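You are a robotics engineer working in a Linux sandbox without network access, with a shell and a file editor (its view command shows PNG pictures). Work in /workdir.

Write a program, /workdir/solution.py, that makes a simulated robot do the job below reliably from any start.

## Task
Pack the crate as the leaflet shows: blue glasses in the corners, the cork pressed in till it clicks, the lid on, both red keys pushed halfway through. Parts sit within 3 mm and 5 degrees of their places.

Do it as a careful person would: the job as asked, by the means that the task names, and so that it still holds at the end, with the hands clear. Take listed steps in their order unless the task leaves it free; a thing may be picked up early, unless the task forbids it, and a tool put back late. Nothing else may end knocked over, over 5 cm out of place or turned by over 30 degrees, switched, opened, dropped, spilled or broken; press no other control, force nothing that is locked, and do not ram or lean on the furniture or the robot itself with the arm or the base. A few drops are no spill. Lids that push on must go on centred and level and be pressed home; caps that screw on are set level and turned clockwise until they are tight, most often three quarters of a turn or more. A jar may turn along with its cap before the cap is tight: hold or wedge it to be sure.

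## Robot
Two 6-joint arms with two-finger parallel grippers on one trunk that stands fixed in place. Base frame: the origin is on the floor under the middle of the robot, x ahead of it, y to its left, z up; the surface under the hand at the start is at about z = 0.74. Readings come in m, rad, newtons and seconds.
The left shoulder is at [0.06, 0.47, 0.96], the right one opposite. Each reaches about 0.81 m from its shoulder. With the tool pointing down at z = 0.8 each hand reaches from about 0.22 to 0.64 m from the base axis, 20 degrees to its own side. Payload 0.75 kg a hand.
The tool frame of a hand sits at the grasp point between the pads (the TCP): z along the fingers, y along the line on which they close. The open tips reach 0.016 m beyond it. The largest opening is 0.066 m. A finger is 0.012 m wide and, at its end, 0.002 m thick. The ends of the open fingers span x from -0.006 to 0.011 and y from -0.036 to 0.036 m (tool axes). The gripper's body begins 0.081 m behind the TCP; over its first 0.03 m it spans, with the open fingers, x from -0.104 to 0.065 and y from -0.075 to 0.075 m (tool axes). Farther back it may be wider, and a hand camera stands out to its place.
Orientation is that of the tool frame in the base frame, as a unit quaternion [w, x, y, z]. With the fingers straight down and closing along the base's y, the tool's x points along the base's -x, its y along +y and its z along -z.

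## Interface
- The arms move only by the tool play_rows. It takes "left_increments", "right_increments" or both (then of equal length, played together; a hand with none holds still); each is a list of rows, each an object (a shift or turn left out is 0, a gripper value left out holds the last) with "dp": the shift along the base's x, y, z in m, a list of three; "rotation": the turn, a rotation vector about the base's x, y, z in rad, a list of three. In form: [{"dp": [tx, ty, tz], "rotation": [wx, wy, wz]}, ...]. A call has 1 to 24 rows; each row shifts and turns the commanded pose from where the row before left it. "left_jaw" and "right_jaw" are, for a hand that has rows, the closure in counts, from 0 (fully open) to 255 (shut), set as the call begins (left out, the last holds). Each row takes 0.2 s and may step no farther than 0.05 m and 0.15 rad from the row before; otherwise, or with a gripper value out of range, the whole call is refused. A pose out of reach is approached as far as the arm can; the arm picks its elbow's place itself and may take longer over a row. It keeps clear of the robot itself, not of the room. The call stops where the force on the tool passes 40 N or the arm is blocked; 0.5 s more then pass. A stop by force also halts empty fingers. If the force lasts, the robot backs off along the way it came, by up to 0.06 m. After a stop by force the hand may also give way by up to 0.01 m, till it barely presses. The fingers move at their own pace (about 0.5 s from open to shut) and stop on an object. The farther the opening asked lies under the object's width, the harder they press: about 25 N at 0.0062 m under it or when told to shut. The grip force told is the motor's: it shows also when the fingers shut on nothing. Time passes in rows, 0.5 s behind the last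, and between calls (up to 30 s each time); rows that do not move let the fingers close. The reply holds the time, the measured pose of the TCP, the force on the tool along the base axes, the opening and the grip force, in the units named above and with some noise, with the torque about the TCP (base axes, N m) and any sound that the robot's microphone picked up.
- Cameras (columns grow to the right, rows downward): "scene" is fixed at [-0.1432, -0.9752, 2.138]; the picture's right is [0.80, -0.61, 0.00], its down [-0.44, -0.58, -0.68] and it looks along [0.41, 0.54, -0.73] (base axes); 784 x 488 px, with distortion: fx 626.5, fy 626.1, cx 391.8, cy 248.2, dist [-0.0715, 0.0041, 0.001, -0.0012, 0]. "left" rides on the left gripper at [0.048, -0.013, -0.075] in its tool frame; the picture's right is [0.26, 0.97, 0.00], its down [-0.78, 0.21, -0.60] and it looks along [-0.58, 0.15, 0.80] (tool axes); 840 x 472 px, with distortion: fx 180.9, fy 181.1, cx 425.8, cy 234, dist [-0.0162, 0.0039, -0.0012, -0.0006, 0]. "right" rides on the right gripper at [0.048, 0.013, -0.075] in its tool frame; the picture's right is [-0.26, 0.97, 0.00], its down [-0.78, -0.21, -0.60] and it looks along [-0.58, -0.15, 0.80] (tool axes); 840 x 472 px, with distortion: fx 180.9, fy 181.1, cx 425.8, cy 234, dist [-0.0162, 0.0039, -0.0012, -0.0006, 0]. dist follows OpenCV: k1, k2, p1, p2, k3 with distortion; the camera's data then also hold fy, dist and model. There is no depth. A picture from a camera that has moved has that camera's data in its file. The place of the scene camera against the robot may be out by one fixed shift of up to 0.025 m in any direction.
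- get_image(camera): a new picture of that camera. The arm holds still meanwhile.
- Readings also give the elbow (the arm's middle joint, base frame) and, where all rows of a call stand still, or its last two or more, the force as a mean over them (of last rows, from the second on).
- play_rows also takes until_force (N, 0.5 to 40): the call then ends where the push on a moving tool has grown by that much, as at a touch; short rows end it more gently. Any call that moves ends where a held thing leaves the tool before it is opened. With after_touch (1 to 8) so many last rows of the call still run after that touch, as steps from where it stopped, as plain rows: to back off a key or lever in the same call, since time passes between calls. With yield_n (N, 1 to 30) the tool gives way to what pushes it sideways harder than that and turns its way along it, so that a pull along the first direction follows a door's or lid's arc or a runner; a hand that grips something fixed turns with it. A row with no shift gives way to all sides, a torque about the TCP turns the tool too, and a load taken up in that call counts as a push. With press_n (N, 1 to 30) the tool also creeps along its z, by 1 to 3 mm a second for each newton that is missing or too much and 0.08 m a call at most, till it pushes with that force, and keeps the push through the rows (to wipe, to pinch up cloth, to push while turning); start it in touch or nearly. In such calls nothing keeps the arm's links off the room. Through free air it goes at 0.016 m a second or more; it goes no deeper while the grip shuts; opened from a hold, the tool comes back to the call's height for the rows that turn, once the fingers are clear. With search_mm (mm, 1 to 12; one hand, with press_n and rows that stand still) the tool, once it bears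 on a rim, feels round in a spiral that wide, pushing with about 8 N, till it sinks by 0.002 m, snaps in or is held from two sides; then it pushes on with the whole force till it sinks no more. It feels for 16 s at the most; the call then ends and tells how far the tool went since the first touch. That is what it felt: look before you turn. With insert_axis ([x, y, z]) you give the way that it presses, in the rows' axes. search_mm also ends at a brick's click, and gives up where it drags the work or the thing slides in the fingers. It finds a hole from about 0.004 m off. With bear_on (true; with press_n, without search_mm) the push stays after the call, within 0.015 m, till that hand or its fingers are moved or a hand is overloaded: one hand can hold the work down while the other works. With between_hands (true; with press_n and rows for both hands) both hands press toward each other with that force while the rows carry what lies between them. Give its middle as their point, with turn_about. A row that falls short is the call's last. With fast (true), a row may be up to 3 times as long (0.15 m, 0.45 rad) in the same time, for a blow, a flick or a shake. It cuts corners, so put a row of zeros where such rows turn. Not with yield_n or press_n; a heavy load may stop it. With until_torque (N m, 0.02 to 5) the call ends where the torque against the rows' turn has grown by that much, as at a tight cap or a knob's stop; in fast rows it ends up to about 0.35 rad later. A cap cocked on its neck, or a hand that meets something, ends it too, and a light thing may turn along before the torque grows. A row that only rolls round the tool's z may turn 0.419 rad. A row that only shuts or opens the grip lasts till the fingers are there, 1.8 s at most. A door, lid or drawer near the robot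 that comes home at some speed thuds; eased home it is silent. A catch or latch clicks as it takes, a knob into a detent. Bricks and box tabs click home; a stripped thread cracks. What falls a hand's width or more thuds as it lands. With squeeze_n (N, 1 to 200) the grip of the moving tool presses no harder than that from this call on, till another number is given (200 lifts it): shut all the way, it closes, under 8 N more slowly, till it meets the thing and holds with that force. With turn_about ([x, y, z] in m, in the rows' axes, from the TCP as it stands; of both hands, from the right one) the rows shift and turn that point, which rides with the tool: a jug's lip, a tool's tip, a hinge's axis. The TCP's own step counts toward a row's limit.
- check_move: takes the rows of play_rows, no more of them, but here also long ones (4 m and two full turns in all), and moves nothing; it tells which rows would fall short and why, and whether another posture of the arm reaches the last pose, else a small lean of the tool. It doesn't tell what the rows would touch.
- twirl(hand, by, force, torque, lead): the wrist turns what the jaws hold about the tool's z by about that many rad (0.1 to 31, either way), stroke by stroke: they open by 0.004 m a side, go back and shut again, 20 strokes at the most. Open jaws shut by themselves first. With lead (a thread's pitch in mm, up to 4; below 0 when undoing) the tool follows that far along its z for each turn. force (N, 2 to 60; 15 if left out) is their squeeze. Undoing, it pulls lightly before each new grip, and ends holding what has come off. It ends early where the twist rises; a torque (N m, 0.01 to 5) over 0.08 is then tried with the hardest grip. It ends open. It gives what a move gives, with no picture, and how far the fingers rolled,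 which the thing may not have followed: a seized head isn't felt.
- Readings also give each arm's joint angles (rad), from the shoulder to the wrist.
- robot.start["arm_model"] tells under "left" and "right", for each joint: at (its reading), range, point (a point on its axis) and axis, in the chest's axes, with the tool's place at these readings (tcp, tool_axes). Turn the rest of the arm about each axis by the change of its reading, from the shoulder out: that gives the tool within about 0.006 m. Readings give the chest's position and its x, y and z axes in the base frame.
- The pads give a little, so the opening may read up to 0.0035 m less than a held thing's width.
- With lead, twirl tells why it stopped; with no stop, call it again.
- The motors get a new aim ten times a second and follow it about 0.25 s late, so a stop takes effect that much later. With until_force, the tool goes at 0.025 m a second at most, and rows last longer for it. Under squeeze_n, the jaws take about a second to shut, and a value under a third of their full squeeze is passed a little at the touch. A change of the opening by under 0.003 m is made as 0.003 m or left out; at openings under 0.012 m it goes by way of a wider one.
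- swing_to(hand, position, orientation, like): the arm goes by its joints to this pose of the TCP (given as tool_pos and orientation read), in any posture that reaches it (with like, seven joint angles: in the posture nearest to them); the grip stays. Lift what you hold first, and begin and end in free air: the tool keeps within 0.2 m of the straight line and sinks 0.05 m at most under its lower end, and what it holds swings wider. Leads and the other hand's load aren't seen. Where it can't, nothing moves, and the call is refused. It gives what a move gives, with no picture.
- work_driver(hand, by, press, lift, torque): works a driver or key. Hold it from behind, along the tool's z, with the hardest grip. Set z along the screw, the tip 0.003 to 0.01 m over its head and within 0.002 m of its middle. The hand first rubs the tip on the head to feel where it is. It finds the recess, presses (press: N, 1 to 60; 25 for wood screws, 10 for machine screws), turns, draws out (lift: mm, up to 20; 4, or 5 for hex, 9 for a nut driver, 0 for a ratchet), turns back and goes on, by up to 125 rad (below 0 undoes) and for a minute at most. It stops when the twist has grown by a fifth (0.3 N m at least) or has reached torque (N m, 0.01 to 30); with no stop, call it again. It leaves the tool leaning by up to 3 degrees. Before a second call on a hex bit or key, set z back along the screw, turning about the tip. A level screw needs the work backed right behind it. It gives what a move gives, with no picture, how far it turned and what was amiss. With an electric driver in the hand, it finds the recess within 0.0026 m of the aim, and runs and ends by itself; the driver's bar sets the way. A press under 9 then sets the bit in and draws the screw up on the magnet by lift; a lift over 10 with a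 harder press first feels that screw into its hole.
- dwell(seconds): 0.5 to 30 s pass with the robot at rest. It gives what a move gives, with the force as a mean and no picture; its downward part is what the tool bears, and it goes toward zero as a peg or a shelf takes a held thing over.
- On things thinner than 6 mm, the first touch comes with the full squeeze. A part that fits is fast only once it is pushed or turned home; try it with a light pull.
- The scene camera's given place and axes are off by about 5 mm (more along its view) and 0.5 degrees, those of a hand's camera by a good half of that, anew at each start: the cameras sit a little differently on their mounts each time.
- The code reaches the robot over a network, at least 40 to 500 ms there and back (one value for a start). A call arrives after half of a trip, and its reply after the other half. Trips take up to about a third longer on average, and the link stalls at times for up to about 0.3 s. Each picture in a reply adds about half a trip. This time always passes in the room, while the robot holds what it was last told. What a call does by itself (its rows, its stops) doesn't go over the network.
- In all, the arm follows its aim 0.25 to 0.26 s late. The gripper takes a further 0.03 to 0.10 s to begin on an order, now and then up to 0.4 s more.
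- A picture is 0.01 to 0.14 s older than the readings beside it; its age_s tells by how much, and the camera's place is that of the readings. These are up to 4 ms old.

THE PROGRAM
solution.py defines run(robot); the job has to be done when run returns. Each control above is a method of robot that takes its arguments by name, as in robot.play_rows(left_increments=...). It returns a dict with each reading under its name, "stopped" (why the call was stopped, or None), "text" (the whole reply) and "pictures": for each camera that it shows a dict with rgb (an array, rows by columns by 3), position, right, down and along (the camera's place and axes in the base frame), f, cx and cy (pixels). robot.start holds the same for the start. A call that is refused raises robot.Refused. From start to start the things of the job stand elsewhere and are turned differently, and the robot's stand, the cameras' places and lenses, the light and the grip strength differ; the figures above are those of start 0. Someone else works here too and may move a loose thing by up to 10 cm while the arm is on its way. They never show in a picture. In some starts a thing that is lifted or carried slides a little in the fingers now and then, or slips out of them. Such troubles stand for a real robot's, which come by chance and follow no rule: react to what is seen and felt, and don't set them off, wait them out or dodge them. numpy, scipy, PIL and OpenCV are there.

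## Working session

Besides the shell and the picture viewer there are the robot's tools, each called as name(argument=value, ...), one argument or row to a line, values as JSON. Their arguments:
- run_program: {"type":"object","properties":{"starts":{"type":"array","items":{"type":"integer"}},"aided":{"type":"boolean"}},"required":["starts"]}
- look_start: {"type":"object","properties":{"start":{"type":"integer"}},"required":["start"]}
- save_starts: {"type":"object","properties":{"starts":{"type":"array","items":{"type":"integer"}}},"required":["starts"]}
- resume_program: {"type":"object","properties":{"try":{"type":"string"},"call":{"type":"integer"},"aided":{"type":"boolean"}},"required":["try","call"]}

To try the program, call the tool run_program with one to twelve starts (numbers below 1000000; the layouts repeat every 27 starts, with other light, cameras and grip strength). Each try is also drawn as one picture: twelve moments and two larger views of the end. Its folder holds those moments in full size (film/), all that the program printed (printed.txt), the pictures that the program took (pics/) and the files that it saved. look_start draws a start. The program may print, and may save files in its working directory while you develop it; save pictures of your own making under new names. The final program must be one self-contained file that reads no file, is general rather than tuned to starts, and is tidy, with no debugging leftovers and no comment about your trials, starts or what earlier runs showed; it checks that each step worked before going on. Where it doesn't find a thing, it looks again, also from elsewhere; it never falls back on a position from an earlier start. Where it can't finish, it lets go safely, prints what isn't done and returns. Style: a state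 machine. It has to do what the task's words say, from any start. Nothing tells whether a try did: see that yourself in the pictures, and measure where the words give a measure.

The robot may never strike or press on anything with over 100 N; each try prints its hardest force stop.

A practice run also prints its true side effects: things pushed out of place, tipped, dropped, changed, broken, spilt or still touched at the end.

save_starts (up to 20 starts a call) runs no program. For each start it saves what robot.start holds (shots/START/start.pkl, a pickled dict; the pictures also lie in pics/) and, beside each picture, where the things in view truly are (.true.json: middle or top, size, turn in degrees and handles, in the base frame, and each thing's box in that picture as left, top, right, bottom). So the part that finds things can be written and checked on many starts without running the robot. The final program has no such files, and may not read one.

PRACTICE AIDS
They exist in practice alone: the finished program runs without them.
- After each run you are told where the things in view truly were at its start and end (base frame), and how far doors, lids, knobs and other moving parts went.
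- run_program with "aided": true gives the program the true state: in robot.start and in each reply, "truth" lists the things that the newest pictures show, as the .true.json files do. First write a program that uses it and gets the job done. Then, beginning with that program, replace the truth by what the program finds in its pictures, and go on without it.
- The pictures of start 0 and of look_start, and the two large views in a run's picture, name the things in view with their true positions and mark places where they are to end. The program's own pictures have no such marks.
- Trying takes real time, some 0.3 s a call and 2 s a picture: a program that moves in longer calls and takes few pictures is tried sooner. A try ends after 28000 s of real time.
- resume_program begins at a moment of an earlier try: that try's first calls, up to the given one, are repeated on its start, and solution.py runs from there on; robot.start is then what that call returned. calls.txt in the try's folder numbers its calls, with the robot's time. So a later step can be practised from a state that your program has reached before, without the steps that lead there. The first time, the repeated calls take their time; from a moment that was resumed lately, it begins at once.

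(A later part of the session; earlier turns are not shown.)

```bash
cd /workdir && tail -n 22 runs/021_start161/log.txt | cut -c1-220; echo; sed -n '/ 359  93/,$p' runs/021_start133/log.txt | grep -v "brink\|check0\|watcher\|probe" | cut -c1-200
```

```text
 593 152 1160   track key 0.73 0.68 tint 0.99 60 [-0.7 -0.5 1.1] [-3.2 2.5 -1.0]
 593 152 1160 trouble: the lid is out of reach
 613 160 1205   track crate 0.77 tint 0.9 997 [-0.1 0.4 0.4] [0.2 0.3 -0.1]
 613 160 1205   track rack 0.81 tint 0.99 995 [-0.4 -0.2 -0.3] [-0.3 -0.0 0.1]
 613 160 1205   track key 0.77 0.71 tint 0.96 60 [0.6 0.7 -1.5] [1.5 -0.3 0.3]
 613 160 1205   track key 0.77 0.55 tint 0.96 64 [0.4 0.7 -1.9] [1.2 -0.8 0.1]
 613 160 1205 trouble: the lid is out of reach
 634 168 1251   track crate 0.81 tint 0.93 971 [-0.0 -0.4 -1.0] [-0.2 0.0 -0.1]
 634 168 1251   track rack 0.8 tint 0.99 1343 [0.3 0.3 0.4] [0.3 0.1 -0.0]
 634 168 1251   track key 0.75 0.59 tint 1.0 65 [0.0 -0.2 0.3] [0.8 -1.2 -0.2]
 634 168 1251   track key 0.68 0.58 tint 0.99 93 [0.2 -0.2 0.2] [1.8 0.3 0.2]
 634 168 1251 trouble: the lid is out of reach
 655 176 1298   track crate 0.78 tint 0.94 1212 [-0.2 0.3 0.5] [0.1 -0.1 0.1]
 655 176 1298   track rack 0.81 tint 1.0 1142 [0.2 -0.3 -0.6] [-0.6 -0.2 -0.0]
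 655 176 1298   track key 0.8 0.71 tint 0.96 60 [-0.3 -0.2 -0.5] [-0.4 0.3 0.1]
 655 176 1298   track key 0.78 0.73 tint 0.97 64 [-0.5 -0.6 -0.5] [-0.8 0.9 -0.5]
 655 176 1298   track lid 0.78 tint 0.99 446 [-0.2 -0.5 -0.2] [0.3 0.0 0.2]
 655 176 1298 trouble: the lid is out of reach
 656 176 1304 not done: the lid is not in its place
 656 176 1304 not done: the key is not in its place
 656 176 1304 not done: the key is not in its place
 656 176 1304 END cpu 84.594662908 MB 317

 359  93  733   track blue glass 0.24 0.32 tint 0.78 76 [-7.9 -10.7 65.7] [-0.0 179.9 -0.5]
 359  93  733 trouble: the blue glass is not where it was
 366  95  748   track crate 0.83 tint 0.95 211 [0.8 -1.1 0.9] [0.1 -0.0 -0.0]
 366  95  748   track lid 0.78 tint 0.93 288 [-0.8 1.4 0.9] [0.4 0.1 0.2]
 366  95  748   track blue glass 0.4 0.35 tint 0.79 174 [-16.4 -20.7 -2.7] [0.3 0.7 -0.0]
 366  95  748   track blue glass 0.59 0.49 tint 0.92 124 [-9.8 -23.7 2.4] [-0.9 0.9 0.0]
 366  95  748   track blue glass 0.65 0.52 tint 1.0 83 [-1.0 -24.7 -0.1] [-0.4 -0.0 0.0]
 366  95  748   track blue glass 0.69 0.46 tint 1.0 70 [6.9 -24.1 -0.1] [-0.3 0.5 -0.0]
 366  95  748   track orange glass 0.33 0.3 tint 0.02 185 [5.7 -6.7 3.2] [0.2 0.2 -0.0]
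 366  95  748   track orange glass 0.27 0.27 tint 0.36 74 [-2.4 5.5 0.6] [0.5 0.0 0.0]
 366  95  748   track orange glass 0.35 0.37 tint 0.81 64 [4.3 -0.1 -5.4] [0.4 0.9 -0.0]
 366  95  748   track orange glass 0.26 0.26 tint 0.79 69 [0.6 7.8 -1.8] [-0.3 0.7 -0.0]
 366  95  748 found blue glass 0.73 0.72 [518.2 -105.4 778.3] 0
 366  95  748 found orange glass 0.51 0.96 [470.5 -245.9 778.1] 1
 366  95  748 take blue glass right 1.1 [518.2 -105.4 778.3] lean 20 stretch 0.538 to [367.3 63.3 748.6]
 369  96  760   track blue glass 0.75 0.47 tint 0.74 105 [0.0 -0.5 0.3] [-0.4 -0.1 0.0]
 371  97  763   track blue glass 0.67 0.45 tint 0.77 265 [0.3 -0.0 -0.3] [0.3 0.1 -0.0]
 375  97  770   shut [-1.1 -0.1 -1.0 0.4 -0.2 -0.0] opening 39.6 [-0.9 -0.8 2.1]
 380  98  780   compare 67/198 81/330 [-0.5 0.1 -0.1 0.3 -0.3 0.0] [-0.8 0.2 -0.6 -0.2 0.2 0.3] [0.0 0.0 0.0 0.0 0.0 0.0]
 383  99  785   compare 67/193 69/411 [0.3 0.0 -0.4 0.3 0.3 -0.1] [-0.0 0.2 0.6 0.3 -0.3 0.1] [0.0 0.0 0.0 0.0 0.0 0.0]
 386  99  791   seated [-0.5 0.5 -0.7 -1.5 0.8 -0.2] [-1.6 -2.7 -0.3] 39.6
 389 100  795   compare 67/160 72/465 [0.7 0.4 -0.7 -0.4 0.2 -0.0] [-0.4 0.3 0.2 -0.4 -0.1 -0.5] [0.0 0.0 0.0 0.0 0.0 0.0]
 389 100  795   compare 68/180 72/465 [-0.2 0.2 -0.2 -0.2 0.0 -0.0] [-0.1 0.4 0.2 -0.4 -0.1 -0.0] [0.0 0.0 0.0 0.0 0.0 0.0]
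 389 100  795   check blue glass True [-0.1 1.0 -0.1 0.2 0.2 0.0]
 389 100  795   TRUE blue cordial glass [55.0 55.2 43.0] yaw -23.0 tilt 0 crate [-3.3 0.4 -0.6]
 389 100  795 take blue glass right 1.1 [526.8 -169.6 781.4] lean 19 stretch 0.517 to [256.5 59.1 747.5]
 393 101  804   track blue glass 0.73 0.49 tint 0.73 112 [1.0 -1.0 -2.8] [0.4 -1.1 0.0]
 395 102  807   track blue glass 0.69 0.45 tint 0.78 262 [-0.1 0.2 -0.3] [0.3 0.1 -0.0]
 399 102  814   shut [-0.4 -0.6 1.2 0.0 0.0 -0.1] opening 39.8 [-3.6 -0.6 3.0]
 403 103  823   compare 74/196 79/306 [-0.3 -0.1 -0.2 0.7 -0.5 -0.2] [0.2 -0.3 0.0 0.1 0.0 0.4] [0.0 0.0 0.0 0.0 0.0 0.0]
 406 104  829   compare 73/181 79/380 [0.2 0.1 -0.2 -0.3 0.3 0.2] [-0.2 -0.4 -0.1 0.2 0.0 -0.1] [0.0 0.0 0.0 0.0 0.0 0.0]
 414 104  841   seated [-0.6 0.7 -0.5 -0.4 -0.2 -0.1] [0.0 0.2 4.1] 39.8
 417 105  846   compare 69/160 79/400 [-0.4 0.5 -0.8 -0.1 -0.3 0.0] [0.2 -0.0 -0.6 0.5 0.1 0.1] [0.0 0.0 0.0 0.0 0.0 0.0]
 417 105  846   compare 69/173 79/399 [0.2 -0.6 -0.2 -0.0 -0.1 -0.0] [0.1 -0.5 -0.6 0.5 0.1 -0.0] [0.0 0.0 0.0 0.0 0.0 0.0]
 417 105  846   check blue glass True [-0.8 0.9 -0.1 -0.5 -0.2 -0.0]
 417 105  846   TRUE blue cordial glass [-56.1 56.0 43.0] yaw 67.0 tilt 0 crate [-3.3 0.5 -0.3]
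 417 105  846 take blue glass right 1.1 [536.0 -237.6 777.6] lean 10 stretch 0.518 to [371.3 -45.8 747.5]
 423 106  860   track blue glass 0.73 0.49 tint 0.76 100 [-0.6 2.0 0.3] [0.7 0.4 -0.0]
 425 107  863   track blue glass 0.73 0.4 tint 0.74 308 [0.2 0.4 1.4] [0.2 0.1 0.0]
 429 107  871   shut [0.5 0.9 0.2 0.1 -0.1 -0.2] opening 40.0 [-0.9 -0.1 2.6]
 434 108  884   compare 69/198 79/345 [-0.1 0.1 1.4 -0.1 -0.8 0.5] [0.9 0.2 0.6 0.1 0.4 -0.3] [0.0 0.0 0.0 0.0 0.0 0.0]
 437 109  889   compare 75/195 81/345 [0.0 -0.1 0.0 0.4 0.2 -0.1] [0.5 0.1 1.5 0.1 0.1 0.1] [0.0 0.0 0.0 0.0 0.0 0.0]
 440 109  894   seated [0.5 -0.5 -0.3 0.3 0.0 0.2] [-0.4 -0.6 0.2] 39.8
 443 110  898   compare 73/158 81/451 [-0.5 -0.3 -0.5 -0.3 0.1 0.0] [-0.3 -0.2 0.1 0.0 0.2 0.0] [0.0 0.0 0.0 0.0 0.0 0.0]
 443 110  898   compare 75/182 81/450 [0.2 -0.1 -0.1 -0.2 0.0 -0.0] [0.2 -0.0 0.1 0.0 0.1 -0.0] [0.0 0.0 0.0 0.0 0.0 0.0]
 443 110  898   check blue glass True [0.3 -0.8 -0.1 -0.2 -0.1 0.0]
 443 110  898   TRUE blue cordial glass [54.1 -55.9 43.0] yaw -3.0 tilt 0 crate [-2.8 0.8 -0.3]
 443 110  898 take blue glass right 1.2 [544.9 -303.2 778.5] lean 10 stretch 0.496 to [261.8 -50.7 747.5]
 447 111  908   track blue glass 0.73 0.53 tint 0.74 100 [-0.1 1.3 -0.2] [-0.1 0.0 0.0]
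 449 112  910   track blue glass 0.73 0.49 tint 0.75 256 [-0.2 0.2 -0.1] [0.2 0.2 -0.0]
 453 112  918   shut [-1.2 -0.6 0.3 0.1 -0.1 0.0] opening 38.3 [-3.0 -0.8 1.6]
 458 113  928   compare 73/189 80/504 [-0.3 0.1 -0.5 -0.3 -4.0 -0.6] [0.2 0.2 -0.2 0.0 -0.0 -0.1] [0.0 0.0 0.0 0.0 0.0 0.0]
 461 114  934   compare 74/190 76/505 [0.0 -0.0 -0.1 0.1 -0.1 -0.0] [0.3 -0.4 0.2 0.0 0.0 -0.2] [0.0 0.0 0.0 0.0 0.0 0.0]
 464 114  940   seated [0.1 -0.1 0.9 0.2 -0.0 0.4] [0.0 0.0 0.3] 37.8
 467 115  944   compare 72/170 78/545 [-0.7 -0.2 -0.5 -0.6 0.0 -0.3] [-0.3 -0.1 -0.1 -0.0 -0.1 0.1] [0.0 0.0 0.0 0.0 0.0 0.0]
 467 115  944   compare 73/184 78/541 [0.0 0.1 -0.1 -0.2 -0.0 -0.0] [-0.1 0.0 -0.1 -0.0 -0.1 -0.0] [0.0 0.0 0.0 0.0 0.0 0.0]
 467 115  944   check blue glass True [-0.3 -0.0 0.1 -0.2 0.1 -0.0]
 467 115  944   TRUE blue cordial glass [-57.0 -55.1 43.0] yaw 80.0 tilt 0 crate [-2.5 0.6 -0.5]
 467 115  944 take orange glass right 5.9 [470.5 -245.9 778.1] lean 19 stretch 0.461 to [312.1 61.6 747.5]
 471 116  953   track orange glass 0.73 0.4 tint 0.66 107 [0.1 0.8 0.0] [-0.2 0.2 0.0]
 473 117  955   track orange glass 0.69 0.42 tint 0.71 265 [0.1 -0.1 0.1] [0.0 -0.0 0.0]
 477 117  963   shut [0.9 -0.8 0.7 0.1 -0.3 -0.1] opening 39.8 [-1.1 -0.4 4.8]
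 481 118  973   compare 64/188 79/373 [1.1 0.1 -0.9 0.4 -1.8 0.1] [-0.7 -0.4 -0.2 0.1 0.0 0.2] [0.0 0.0 0.0 0.0 0.0 0.0]
 484 119  978   compare 72/189 75/420 [0.1 -0.0 -0.3 -0.1 0.1 0.0] [0.0 0.2 0.2 0.1 -0.2 -0.1] [0.0 0.0 0.0 0.0 0.0 0.0]
 488 119  985   seated [-0.2 0.3 -0.2 -0.7 0.3 0.2] [1.1 1.3 4.0] 38.7
 491 120  989   compare 73/158 76/504 [0.5 1.2 -0.9 0.1 -0.1 -0.0] [-0.1 0.3 -0.6 0.2 -0.2 -0.3] [0.0 0.0 0.0 0.0 0.0 0.0]
 491 120  989   compare 73/180 77/502 [-0.5 -0.5 -0.2 -0.0 0.0 -0.0] [-0.2 -0.2 -0.6 0.2 -0.2 -0.0] [0.0 0.0 0.0 0.0 0.0 0.0]
 491 120  989   check orange glass True [-0.2 0.8 0.2 -0.3 0.2 -0.0]
 491 120  989   TRUE orange cordial glass [-1.0 56.1 43.0] yaw -46.0 tilt 0 crate [-2.9 1.1 0.3]
 491 120  989 trouble: no orange glass is in sight
 514 128 1040   track crate 0.68 tint 0.92 1243 [0.3 -0.1 -0.2] [-0.4 -0.1 0.4]
 514 128 1040   track rack 0.77 tint 0.99 1211 [-0.3 0.4 0.8] [-0.3 -0.4 0.2]
 514 128 1040   track lid 0.8 tint 0.97 486 [0.5 0.1 -1.1] [-0.1 -0.1 0.1]
 514 128 1040   track key 0.72 0.57 tint 1.0 78 [-1.9 2.2 -1.0] [0.7 -0.1 -0.3]
 514 128 1040   track key 0.72 0.65 tint 0.96 104 [-0.0 1.1 -0.3] [-0.5 -0.7 -0.9]
 514 128 1040 found orange glass 0.6 0.98 [461.2 -179.2 779.6] 0
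 514 128 1040 found orange glass 0.59 0.95 [452.5 -114.4 779.1] 1
 514 128 1040 take orange glass right 1.5 [452.5 -114.4 779.1] lean 9 stretch 0.505 to [369.3 9.6 747.4]
 517 129 1058   track orange glass 0.69 0.55 tint 0.62 100 [0.3 -0.4 -0.6] [-0.4 0.0 0.0]
 519 130 1061   track orange glass 0.68 0.45 tint 0.65 284 [-0.1 0.2 0.3] [-0.0 0.1 -0.0]
 525 130 1071   shut [-0.4 0.6 -1.0 -0.2 -0.1 -0.2] opening 38.1 [-1.2 -1.0 3.0]
 529 131 1079   compare 71/191 81/405 [-0.2 0.0 0.2 -0.4 -0.8 0.2] [0.1 -1.0 0.0 0.3 0.0 -0.2] [0.0 0.0 0.0 0.0 0.0 0.0]
 532 132 1084   compare 72/191 77/302 [0.1 -0.0 -0.0 -0.1 0.2 -0.1] [-0.3 0.0 0.2 0.2 -0.1 0.1] [0.0 0.0 0.0 0.0 0.0 0.0]
 536 132 1091   seated [0.6 -0.6 -0.3 -0.1 0.3 -0.0] [1.3 2.0 0.4] 38.1
 539 133 1096   compare 73/160 79/352 [-0.1 0.4 -0.6 -0.0 0.0 -0.0] [-0.3 -0.3 -0.2 0.2 -0.1 0.0] [0.0 0.0 0.0 0.0 0.0 0.0]
 539 133 1096   compare 73/184 78/351 [-0.2 -0.3 -0.1 -0.1 0.0 -0.0] [-0.1 -0.2 -0.2 0.2 -0.1 -0.0] [0.0 0.0 0.0 0.0 0.0 0.0]
 539 133 1096   check orange glass True [0.6 -0.2 -0.0 -0.3 0.2 0.0]
 539 133 1096   TRUE orange cordial glass [55.0 0.1 43.0] yaw 8.0 tilt 0 crate [-3.0 0.4 0.6]
 539 133 1096 take orange glass right 5.8 [461.2 -179.2 779.6] lean 20 stretch 0.479 to [316.5 -48.5 747.5]
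 544 134 1107   track orange glass 0.71 0.46 tint 0.67 104 [0.7 -0.9 -1.0] [-0.7 -0.1 -0.0]
 546 135 1110   track orange glass 0.68 0.4 tint 0.76 274 [0.1 0.3 -0.1] [0.2 0.1 0.0]
 550 135 1117   shut [0.4 -0.8 -0.5 0.1 -0.3 0.0] opening 39.6 [-2.0 -1.5 1.4]
 555 136 1130   compare 66/187 80/287 [-0.8 0.0 0.0 0.6 0.1 -0.3] [0.7 -0.3 -0.6 -0.1 -0.1 -0.1] [0.0 0.0 0.0 0.0 0.0 0.0]
 558 137 1135   compare 73/183 75/388 [0.3 0.0 -0.3 0.1 0.3 -0.0] [-0.4 0.6 0.2 -0.0 -0.1 0.0] [0.0 0.0 0.0 0.0 0.0 0.0]
 565 137 1146   seated [0.2 -0.1 -0.2 0.1 0.8 -0.0] [-0.1 -2.3 4.4] 39.4
 568 138 1151   compare 74/173 78/444 [0.2 -0.6 -0.2 -0.1 0.4 0.4] [-0.2 -0.4 -0.5 -0.1 -0.1 0.1] [0.0 0.0 0.0 0.0 0.0 0.0]
 568 138 1151   compare 73/173 78/442 [-0.1 0.1 -0.0 -0.0 0.2 0.0] [-0.1 0.1 -0.5 -0.1 -0.1 0.0] [0.0 0.0 0.0 0.0 0.0 0.0]
 568 138 1151   check orange glass True [0.5 -0.3 0.3 0.1 0.3 0.0]
 568 138 1151   TRUE orange cordial glass [0.0 -56.0 43.0] yaw 41.0 tilt 0 crate [-2.5 0.2 0.6]
 568 138 1151 trouble: no orange glass is in sight
 590 146 1200   track crate 0.63 tint 0.92 1157 [0.1 0.8 -0.2] [-0.3 0.3 0.0]
 590 146 1200   track rack 0.74 tint 0.98 1203 [-0.2 0.1 0.9] [0.4 0.4 0.0]
 590 146 1200   track lid 0.8 tint 0.97 482 [-0.2 0.1 0.2] [-0.0 0.0 -0.1]
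 590 146 1200   track key 0.67 0.56 tint 1.0 76 [0.4 0.3 -0.5] [-0.2 0.3 -0.0]
 590 146 1200   track key 0.68 0.62 tint 0.96 97 [0.2 -0.1 -0.6] [0.3 -1.5 0.2]
 590 146 1200 found orange glass 0.49 0.94 [478.7 -311.0 781.4] 180
 590 146 1200 take orange glass right 10.6 [478.7 -311.0 781.4] lean 15 stretch 0.507 to [346.7 -228.9 781.2]
 593 147 1236   track orange glass 0.6 0.81 tint 0.45 76 [2.6 0.8 -74.7] [-179.6 -0.0 -3.1]
 593 147 1236 take orange glass right 1.3 [480.1 -310.6 776.7] lean 10 stretch 0.445 to [259.7 4.6 747.7]
 596 148 1244   track orange glass 0.66 0.45 tint 0.72 100 [0.4 1.2 0.5] [0.1 0.0 0.0]
 598 149 1247   track orange glass 0.65 0.42 tint 0.69 263 [-0.9 -0.9 0.5] [-0.4 0.6 0.0]
 603 149 1255   shut [1.1 0.8 -0.7 0.1 -0.4 0.2] opening 38.7 [-2.1 -0.9 2.0]
 608 150 1268   compare 69/198 79/395 [-0.2 0.3 -0.5 -1.4 -0.3 0.1] [-0.6 -1.2 0.3 0.0 -0.5 -0.1] [0.0 0.0 0.0 0.0 0.0 0.0]
 611 151 1274   compare 77/198 78/265 [0.2 0.1 -0.3 0.1 0.1 0.0] [0.0 0.9 0.4 -0.1 -0.2 0.2] [0.0 0.0 0.0 0.0 0.0 0.0]
 615 151 1281   seated [-0.6 -0.5 -0.6 -0.1 0.0 0.2] [-1.2 -2.7 4.2] 38.7
 618 152 1285   compare 72/168 79/451 [-0.3 -0.4 -0.7 -0.2 0.4 -0.1] [-0.2 -0.3 -0.1 -0.1 -0.4 -0.2] [0.0 0.0 0.0 0.0 0.0 0.0]
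 618 152 1285   compare 72/182 79/454 [-0.3 0.3 -0.2 -0.1 0.2 0.0] [-0.4 0.1 -0.1 -0.1 -0.4 0.0] [0.0 0.0 0.0 0.0 0.0 0.0]
 618 152 1285   check orange glass True [-0.9 -0.3 0.2 0.0 0.5 -0.0]
 618 152 1285   TRUE card divider [-28.0 -0.0 29.0] yaw 0.0 tilt 0 crate [-2.1 0.2 0.5]
 625 154 1304   compare 71/105 79/474 72/62 75/495 [-0.7 0.3 -0.3 -0.6 0.2 -0.0] [-0.4 0.9 -0.6 -0.1 0.2 0.0] [0.2 0.1 -1.1 0.1 0.1 -0.1]
 625 154 1304   compare 71/107 79/478 65/60 75/499 [0.2 0.5 -0.0 -0.1 -0.1 0.0] [0.2 0.0 -0.6 -0.1 0.2 0.0] [0.2 0.1 -1.1 0.1 0.2 -0.0]
 625 154 1304   check blue glass True [-1.0 1.0 0.4 0.0 -0.3 -0.0]
 625 154 1304   compare 65/114 79/478 67/98 75/497 [0.2 0.5 -0.4 0.3 0.9 -0.0] [0.2 0.1 -0.5 -0.1 0.1 -0.0] [0.2 0.2 -1.1 0.0 0.1 -0.1]
 625 154 1304   compare 63/114 79/477 63/103 75/498 [0.1 0.0 -0.0 0.0 0.2 -0.0] [0.1 0.1 -0.5 -0.1 0.1 0.0] [0.2 0.2 -1.1 0.0 0.1 -0.0]
 625 154 1304   check blue glass True [0.4 -0.5 0.6 0.1 0.1 -0.0]
 625 154 1304   compare 77/52 79/477 69/85 76/495 [-0.2 1.1 -1.0 1.4 0.2 -0.0] [0.1 0.1 -0.5 -0.1 0.1 -0.0] [0.1 0.2 -1.0 0.0 0.1 -0.1]
 625 154 1304   compare 54/39 79/477 68/102 76/497 [0.5 -0.3 -0.1 0.1 -0.0 0.0] [0.2 0.1 -0.5 -0.1 0.1 0.0] [0.2 0.1 -1.0 0.0 0.1 -0.1]
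 625 154 1304   check blue glass True [-0.1 0.6 0.2 0.2 -0.2 -0.0]
 625 154 1304   compare 82/82 79/473 81/82 75/494 [0.9 0.7 1.2 -0.3 0.2 0.0] [0.1 0.1 -0.6 -0.1 0.1 -0.0] [0.2 0.2 -1.1 0.0 0.1 -0.1]
 625 154 1304   compare 82/82 79/473 81/82 75/494 [0.2 0.1 0.0 -0.1 0.1 -0.0] [0.1 0.1 -0.6 -0.1 0.1 -0.0] [0.2 0.2 -1.1 0.0 0.1 -0.1]
 625 154 1304   check corked flask True [-0.3 -0.3 0.6 0.0 0.0 0.0]
 625 154 1304   compare 57/88 79/474 64/94 76/493 [-0.0 0.2 -1.4 -0.8 1.4 0.0] [0.1 0.1 -0.5 -0.1 0.1 0.0] [0.2 0.1 -1.0 0.0 0.1 -0.1]
 625 154 1304   compare 60/100 79/473 59/114 76/492 [-0.1 0.0 -0.0 -0.0 0.2 0.0] [0.1 0.1 -0.5 -0.1 0.1 -0.0] [0.1 0.1 -1.0 0.1 -0.0 -0.1]
 625 154 1304   check blue glass True [-0.3 1.1 0.6 0.1 0.2 0.0]
 625 154 1304   compare 68/96 79/472 66/96 75/493 [0.0 -0.3 -0.4 -0.6 0.5 0.0] [0.1 0.1 -0.5 -0.1 0.1 -0.0] [0.2 0.1 -1.1 0.0 0.1 -0.1]
 625 154 1304   compare 68/100 79/472 58/96 76/492 [0.2 0.3 -0.0 -0.2 0.2 -0.0] [0.1 0.1 -0.6 -0.1 0.1 0.0] [0.2 0.1 -1.1 0.1 0.0 -0.1]
 625 154 1304   check orange glass True [-0.2 0.7 0.6 -0.1 0.1 -0.0]
 625 154 1304   compare 66/120 79/472 63/105 76/493 [0.1 -0.0 -0.6 0.6 -0.3 -0.0] [0.1 0.1 -0.5 -0.1 0.1 0.0] [0.2 0.1 -1.1 0.0 0.1 -0.1]
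 625 154 1304   compare 68/120 79/473 61/108 75/492 [-0.2 -0.1 0.0 0.2 0.1 0.0] [0.1 0.1 -0.5 -0.1 0.1 -0.0] [0.2 0.1 -1.1 0.0 0.1 -0.1]
 625 154 1304   check orange glass True [0.3 -0.6 0.4 0.3 -0.0 0.0]
 625 154 1304   compare 75/94 79/474 67/94 76/493 [0.2 0.0 -1.2 -0.3 1.0 -0.0] [0.1 0.1 -0.5 -0.1 0.1 -0.0] [0.2 0.1 -1.1 -0.0 0.1 -0.1]
 625 154 1304   compare 74/114 79/473 63/114 76/492 [0.2 0.2 -0.0 -0.1 0.2 0.0] [0.1 0.1 -0.5 -0.1 0.1 -0.0] [0.2 0.1 -1.1 0.1 0.1 -0.1]
 625 154 1304   check orange glass True [0.8 -0.2 0.6 -0.0 0.1 0.0]
 625 154 1304   compare 64/106 79/474 55/106 75/490 [-0.2 0.2 -0.9 0.1 0.8 0.0] [0.1 0.1 -0.5 -0.1 0.1 -0.0] [0.1 0.2 -1.0 0.0 0.0 -0.1]
 625 154 1304   compare 67/120 79/475 54/120 76/491 [1.0 -0.1 -0.1 -0.1 -0.1 -0.0] [0.1 0.1 -0.4 -0.1 0.2 0.0] [0.2 0.1 -0.9 0.0 0.2 -0.0]
 625 154 1304   check orange glass True [-0.2 -0.5 0.2 -0.0 -0.2 -0.0]
 625 154 1304 take lid right 3.0 [703.2 -203.6 755.8] lean 40 stretch 0.579 to [314.3 7.0 821.0]
 629 155 1324   track lid 0.78 tint 0.98 135 [-0.4 0.5 -0.1] [-0.1 0.0 -0.1]
 631 156 1327   track lid 0.74 tint 0.95 393 [-0.1 -0.4 0.2] [0.3 -0.0 0.0]
 636 156 1336   shut [0.6 -0.8 0.9 -0.1 0.7 0.5] opening 19.6 [0.3 -0.5 1.4]
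 637 156 1339 trouble: the right arm was stopped: stopped in row 7 (right hand): the held thing left the tool; the commanded pose is now the measured one
 645 158 1354 found lid 0.75 0.99 [700.0 -203.6 755.8] 1
 645 158 1354 take lid right 2.8 [700.0 -203.6 755.8] lean 35 stretch 0.587 to [314.3 7.0 821.0]
 648 159 1363   track lid 0.81 tint 0.99 149 [-0.7 0.3 -0.3] [-0.1 -0.3 -0.4]
 650 160 1366   track lid 0.73 tint 0.91 407 [-0.2 -0.0 0.8] [0.0 0.0 -0.1]
 654 160 1374   shut [0.0 0.3 0.4 -0.1 -0.1 -0.1] opening 19.6 [-6.0 -3.2 0.9]
 655 160 1376   short right 12 True [692.8 -205.3 788.7]
 656 160 1379   short right 12 True [690.0 -206.7 910.2]
 657 160 1383   short right 11 True [308.1 4.3 910.2]
 660 162 1388   compare 66/236 0/0 83/24 77/118 [4.5 1.0 5.5 -0.4 -0.9 -0.5] [-1.5 1.2 -0.1 -0.1 -0.3 0.0] [0.5 1.2 0.3 -0.2 0.0 0.1]
 663 164 1391   compare 70/233 0/0 82/31 79/110 [-1.4 0.3 0.9 0.3 0.2 0.3] [0.8 0.1 -0.5 0.1 -0.3 -0.7] [1.2 0.6 -0.4 -0.2 0.0 -0.4]
 675 166 1408   compare 71/232 79/30 83/55 82/96 [-0.1 -0.0 0.0 0.0 0.2 0.0] [1.0 -0.6 -0.2 -0.2 -0.4 0.4] [2.0 0.1 -0.1 -0.5 -0.1 0.0]
 676 166 1411   seated [0.1 -0.1 0.8 0.4 -0.1 0.0] [-1.3 -2.0 9.4] 19.6
 680 168 1415   compare 65/218 77/109 72/105 81/95 [-1.1 -0.3 0.4 -0.4 -0.2 0.5] [-1.1 -0.3 0.0 -0.2 -0.2 0.0] [1.5 -0.6 -0.3 -0.2 -0.0 -0.1]
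 680 168 1415   check lid True [0.1 -0.2 0.4 -0.2 0.0 0.5]
 680 168 1415   TRUE crate lid [-1.0 0.0 99.0] yaw 0.0 tilt 0 crate [-2.3 1.0 0.3]
 680 168 1415 take key left 3.3 [385.5 268.1 746.3] lean 20 stretch 0.389 to [318.5 -87.4 837.0]
 685 169 1428   track key 0.84 0.64 tint 1.0 48 [-1.7 -1.1 -0.1] [0.0 -0.4 0.0]
 687 170 1432   track key 0.8 0.57 tint 1.0 134 [0.1 0.1 1.0] [-0.1 -1.1 0.2]
 690 170 1438   shut [-0.7 -0.4 1.3 0.4 -0.3 0.5] opening 11.0 [0.3 0.6 0.8]
 697 172 1454   compare 75/45 64/185 74/8 76/164 [-1.2 -0.2 0.7 0.3 -0.2 0.7] [-1.0 0.3 0.6 -0.3 0.4 0.3] [-0.6 1.1 -0.2 -0.2 0.5 0.1]
 700 174 1457   compare 75/44 56/216 83/31 78/151 [0.4 0.0 -0.4 -0.1 0.6 -0.4] [0.8 -0.0 1.1 -0.3 0.4 -0.3] [0.2 0.3 -0.1 -0.0 0.6 -0.3]
 707 176 1467   compare 75/37 59/174 84/19 75/147 [0.5 -0.1 -0.7 0.2 0.6 -0.5] [0.6 1.1 1.3 -0.0 0.5 0.2] [-0.1 1.2 0.1 0.1 0.7 -0.0]
 710 178 1470   compare 74/36 65/90 75/22 76/140 [-0.6 0.0 0.5 -0.0 -0.7 0.3] [-0.6 -1.1 0.5 -0.4 0.0 0.6] [-1.0 -0.2 -0.8 -0.3 0.2 0.4]
 710 178 1470   pushed [1.1 -3.1 0.9 -0.7 0.4 -0.6] [-3.8 5.0 -0.2]
 713 180 1474   compare 74/34 69/94 76/24 75/143 [-0.7 0.2 1.3 0.1 -1.1 0.2] [0.2 -1.3 1.0 -0.1 -0.4 -0.4] [-2.4 -1.6 0.9 -0.0 -0.1 0.2]
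 713 180 1474   pushed [2.2 -0.4 0.5 -2.1 1.0 -0.6] [2.2 -5.3 -1.3]
 713 180 1474   seated [2.2 -0.4 0.5 -2.1 1.0 -0.6] [2.2 -5.3 -1.3] 11.0
 717 182 1479   compare 71/58 69/133 73/39 72/145 [-0.3 0.8 0.1 -0.2 0.1 -0.6] [0.2 1.0 0.9 0.5 0.2 -0.1] [-0.8 -0.7 -0.4 0.2 0.4 0.1]
 717 182 1479   check key True [1.0 -0.1 -0.1 -0.6 -0.1 -0.4]
 717 182 1479   TRUE red lid key [0.7 -95.1 98.0] yaw 0.0 tilt 0 crate [-3.2 0.4 0.5]
 717 182 1479 trouble: cannot convert float NaN to integer
Traceback (most recent call last):
  File "solution.py", line 1779, in run
    state = state()
  File "solution.py", line 1965, in approach
    note("take", thing.kind.name, arm.hand, round(self.plan.cost, 1), thing.middle / MM, "lean", round(np.arccos(-tool[2, 2]) / DEG), "stretch", round(arm.stretch(tool), 3), "to", self.plan.goal[:3, 3
                                                                                                 ~~~~~^^^^^^^^^^^^^^^^^^^^^^^^^^^^^^
ValueError: cannot convert float NaN to integer

 728 184 1509   track rack 0.78 tint 0.89 883 [0.3 0.2 -1.7] [0.1 -0.3 -0.0]
 728 184 1509   track key 0.73 0.63 tint 1.0 77 [-0.8 0.1 0.7] [-1.7 0.8 0.0]
 728 184 1509 take key left 2.6 [455.8 302.6 754.9] lean 10 stretch 0.484 to [309.6 100.8 837.0]
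 731 185 1514   track key 0.75 0.69 tint 1.0 43 [-0.1 -0.0 0.3] [1.0 -0.5 0.5]
 733 186 1518   track key 0.75 0.58 tint 1.0 116 [0.4 -0.3 0.1] [1.3 -0.7 0.2]
 738 186 1526   shut [-1.2 0.2 -2.2 0.0 0.7 -0.1] opening 11.0 [-1.2 1.2 1.4]
 744 188 1540   compare 72/79 73/183 0/0 77/195 [0.2 -0.2 -0.2 -0.8 0.9 -0.4] [0.3 -0.2 0.9 -0.3 0.2 0.1] [-0.1 0.9 -0.5 -0.3 0.4 0.3]
 747 190 1544   compare 71/79 65/224 77/20 76/179 [-0.1 0.1 0.2 0.3 -1.1 0.2] [-0.2 0.5 1.3 -0.3 0.3 -0.1] [-0.7 0.5 0.1 -0.4 0.6 0.2]
 753 192 1552   compare 74/55 64/227 79/15 75/170 [-0.0 -0.0 0.1 -0.2 -0.4 0.2] [0.6 0.4 1.4 -0.3 0.2 0.2] [-1.0 1.2 -0.8 -0.4 0.4 0.3]
 756 194 1556   compare 70/64 63/254 85/8 76/170 [-0.1 0.0 0.1 0.2 0.2 -0.3] [0.0 0.4 1.1 -0.2 0.1 -0.1] [-1.3 1.2 -1.0 -0.3 0.4 0.2]
 756 194 1556   pushed [1.1 -0.7 0.5 -0.3 -0.0 0.3] [2.1 -3.8 -0.7]
 756 194 1556   seated [1.1 -0.7 0.5 -0.3 -0.0 0.3] [2.1 -3.8 -0.7] 11.0
 760 196 1561   compare 71/60 67/245 78/21 75/177 [-0.0 0.3 0.3 -0.0 -0.0 0.1] [0.0 0.5 0.6 -0.2 -0.1 0.1] [-0.7 1.3 -1.1 -0.4 0.2 0.3]
 760 196 1561   check key True [1.3 -0.7 -0.0 0.1 0.0 0.0]
 760 196 1561   TRUE red lid key [-0.8 93.1 98.0] yaw 1.0 tilt 0 crate [-3.1 0.7 0.7]
 762 196 1572 END cpu 184.983169667 MB 324
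```

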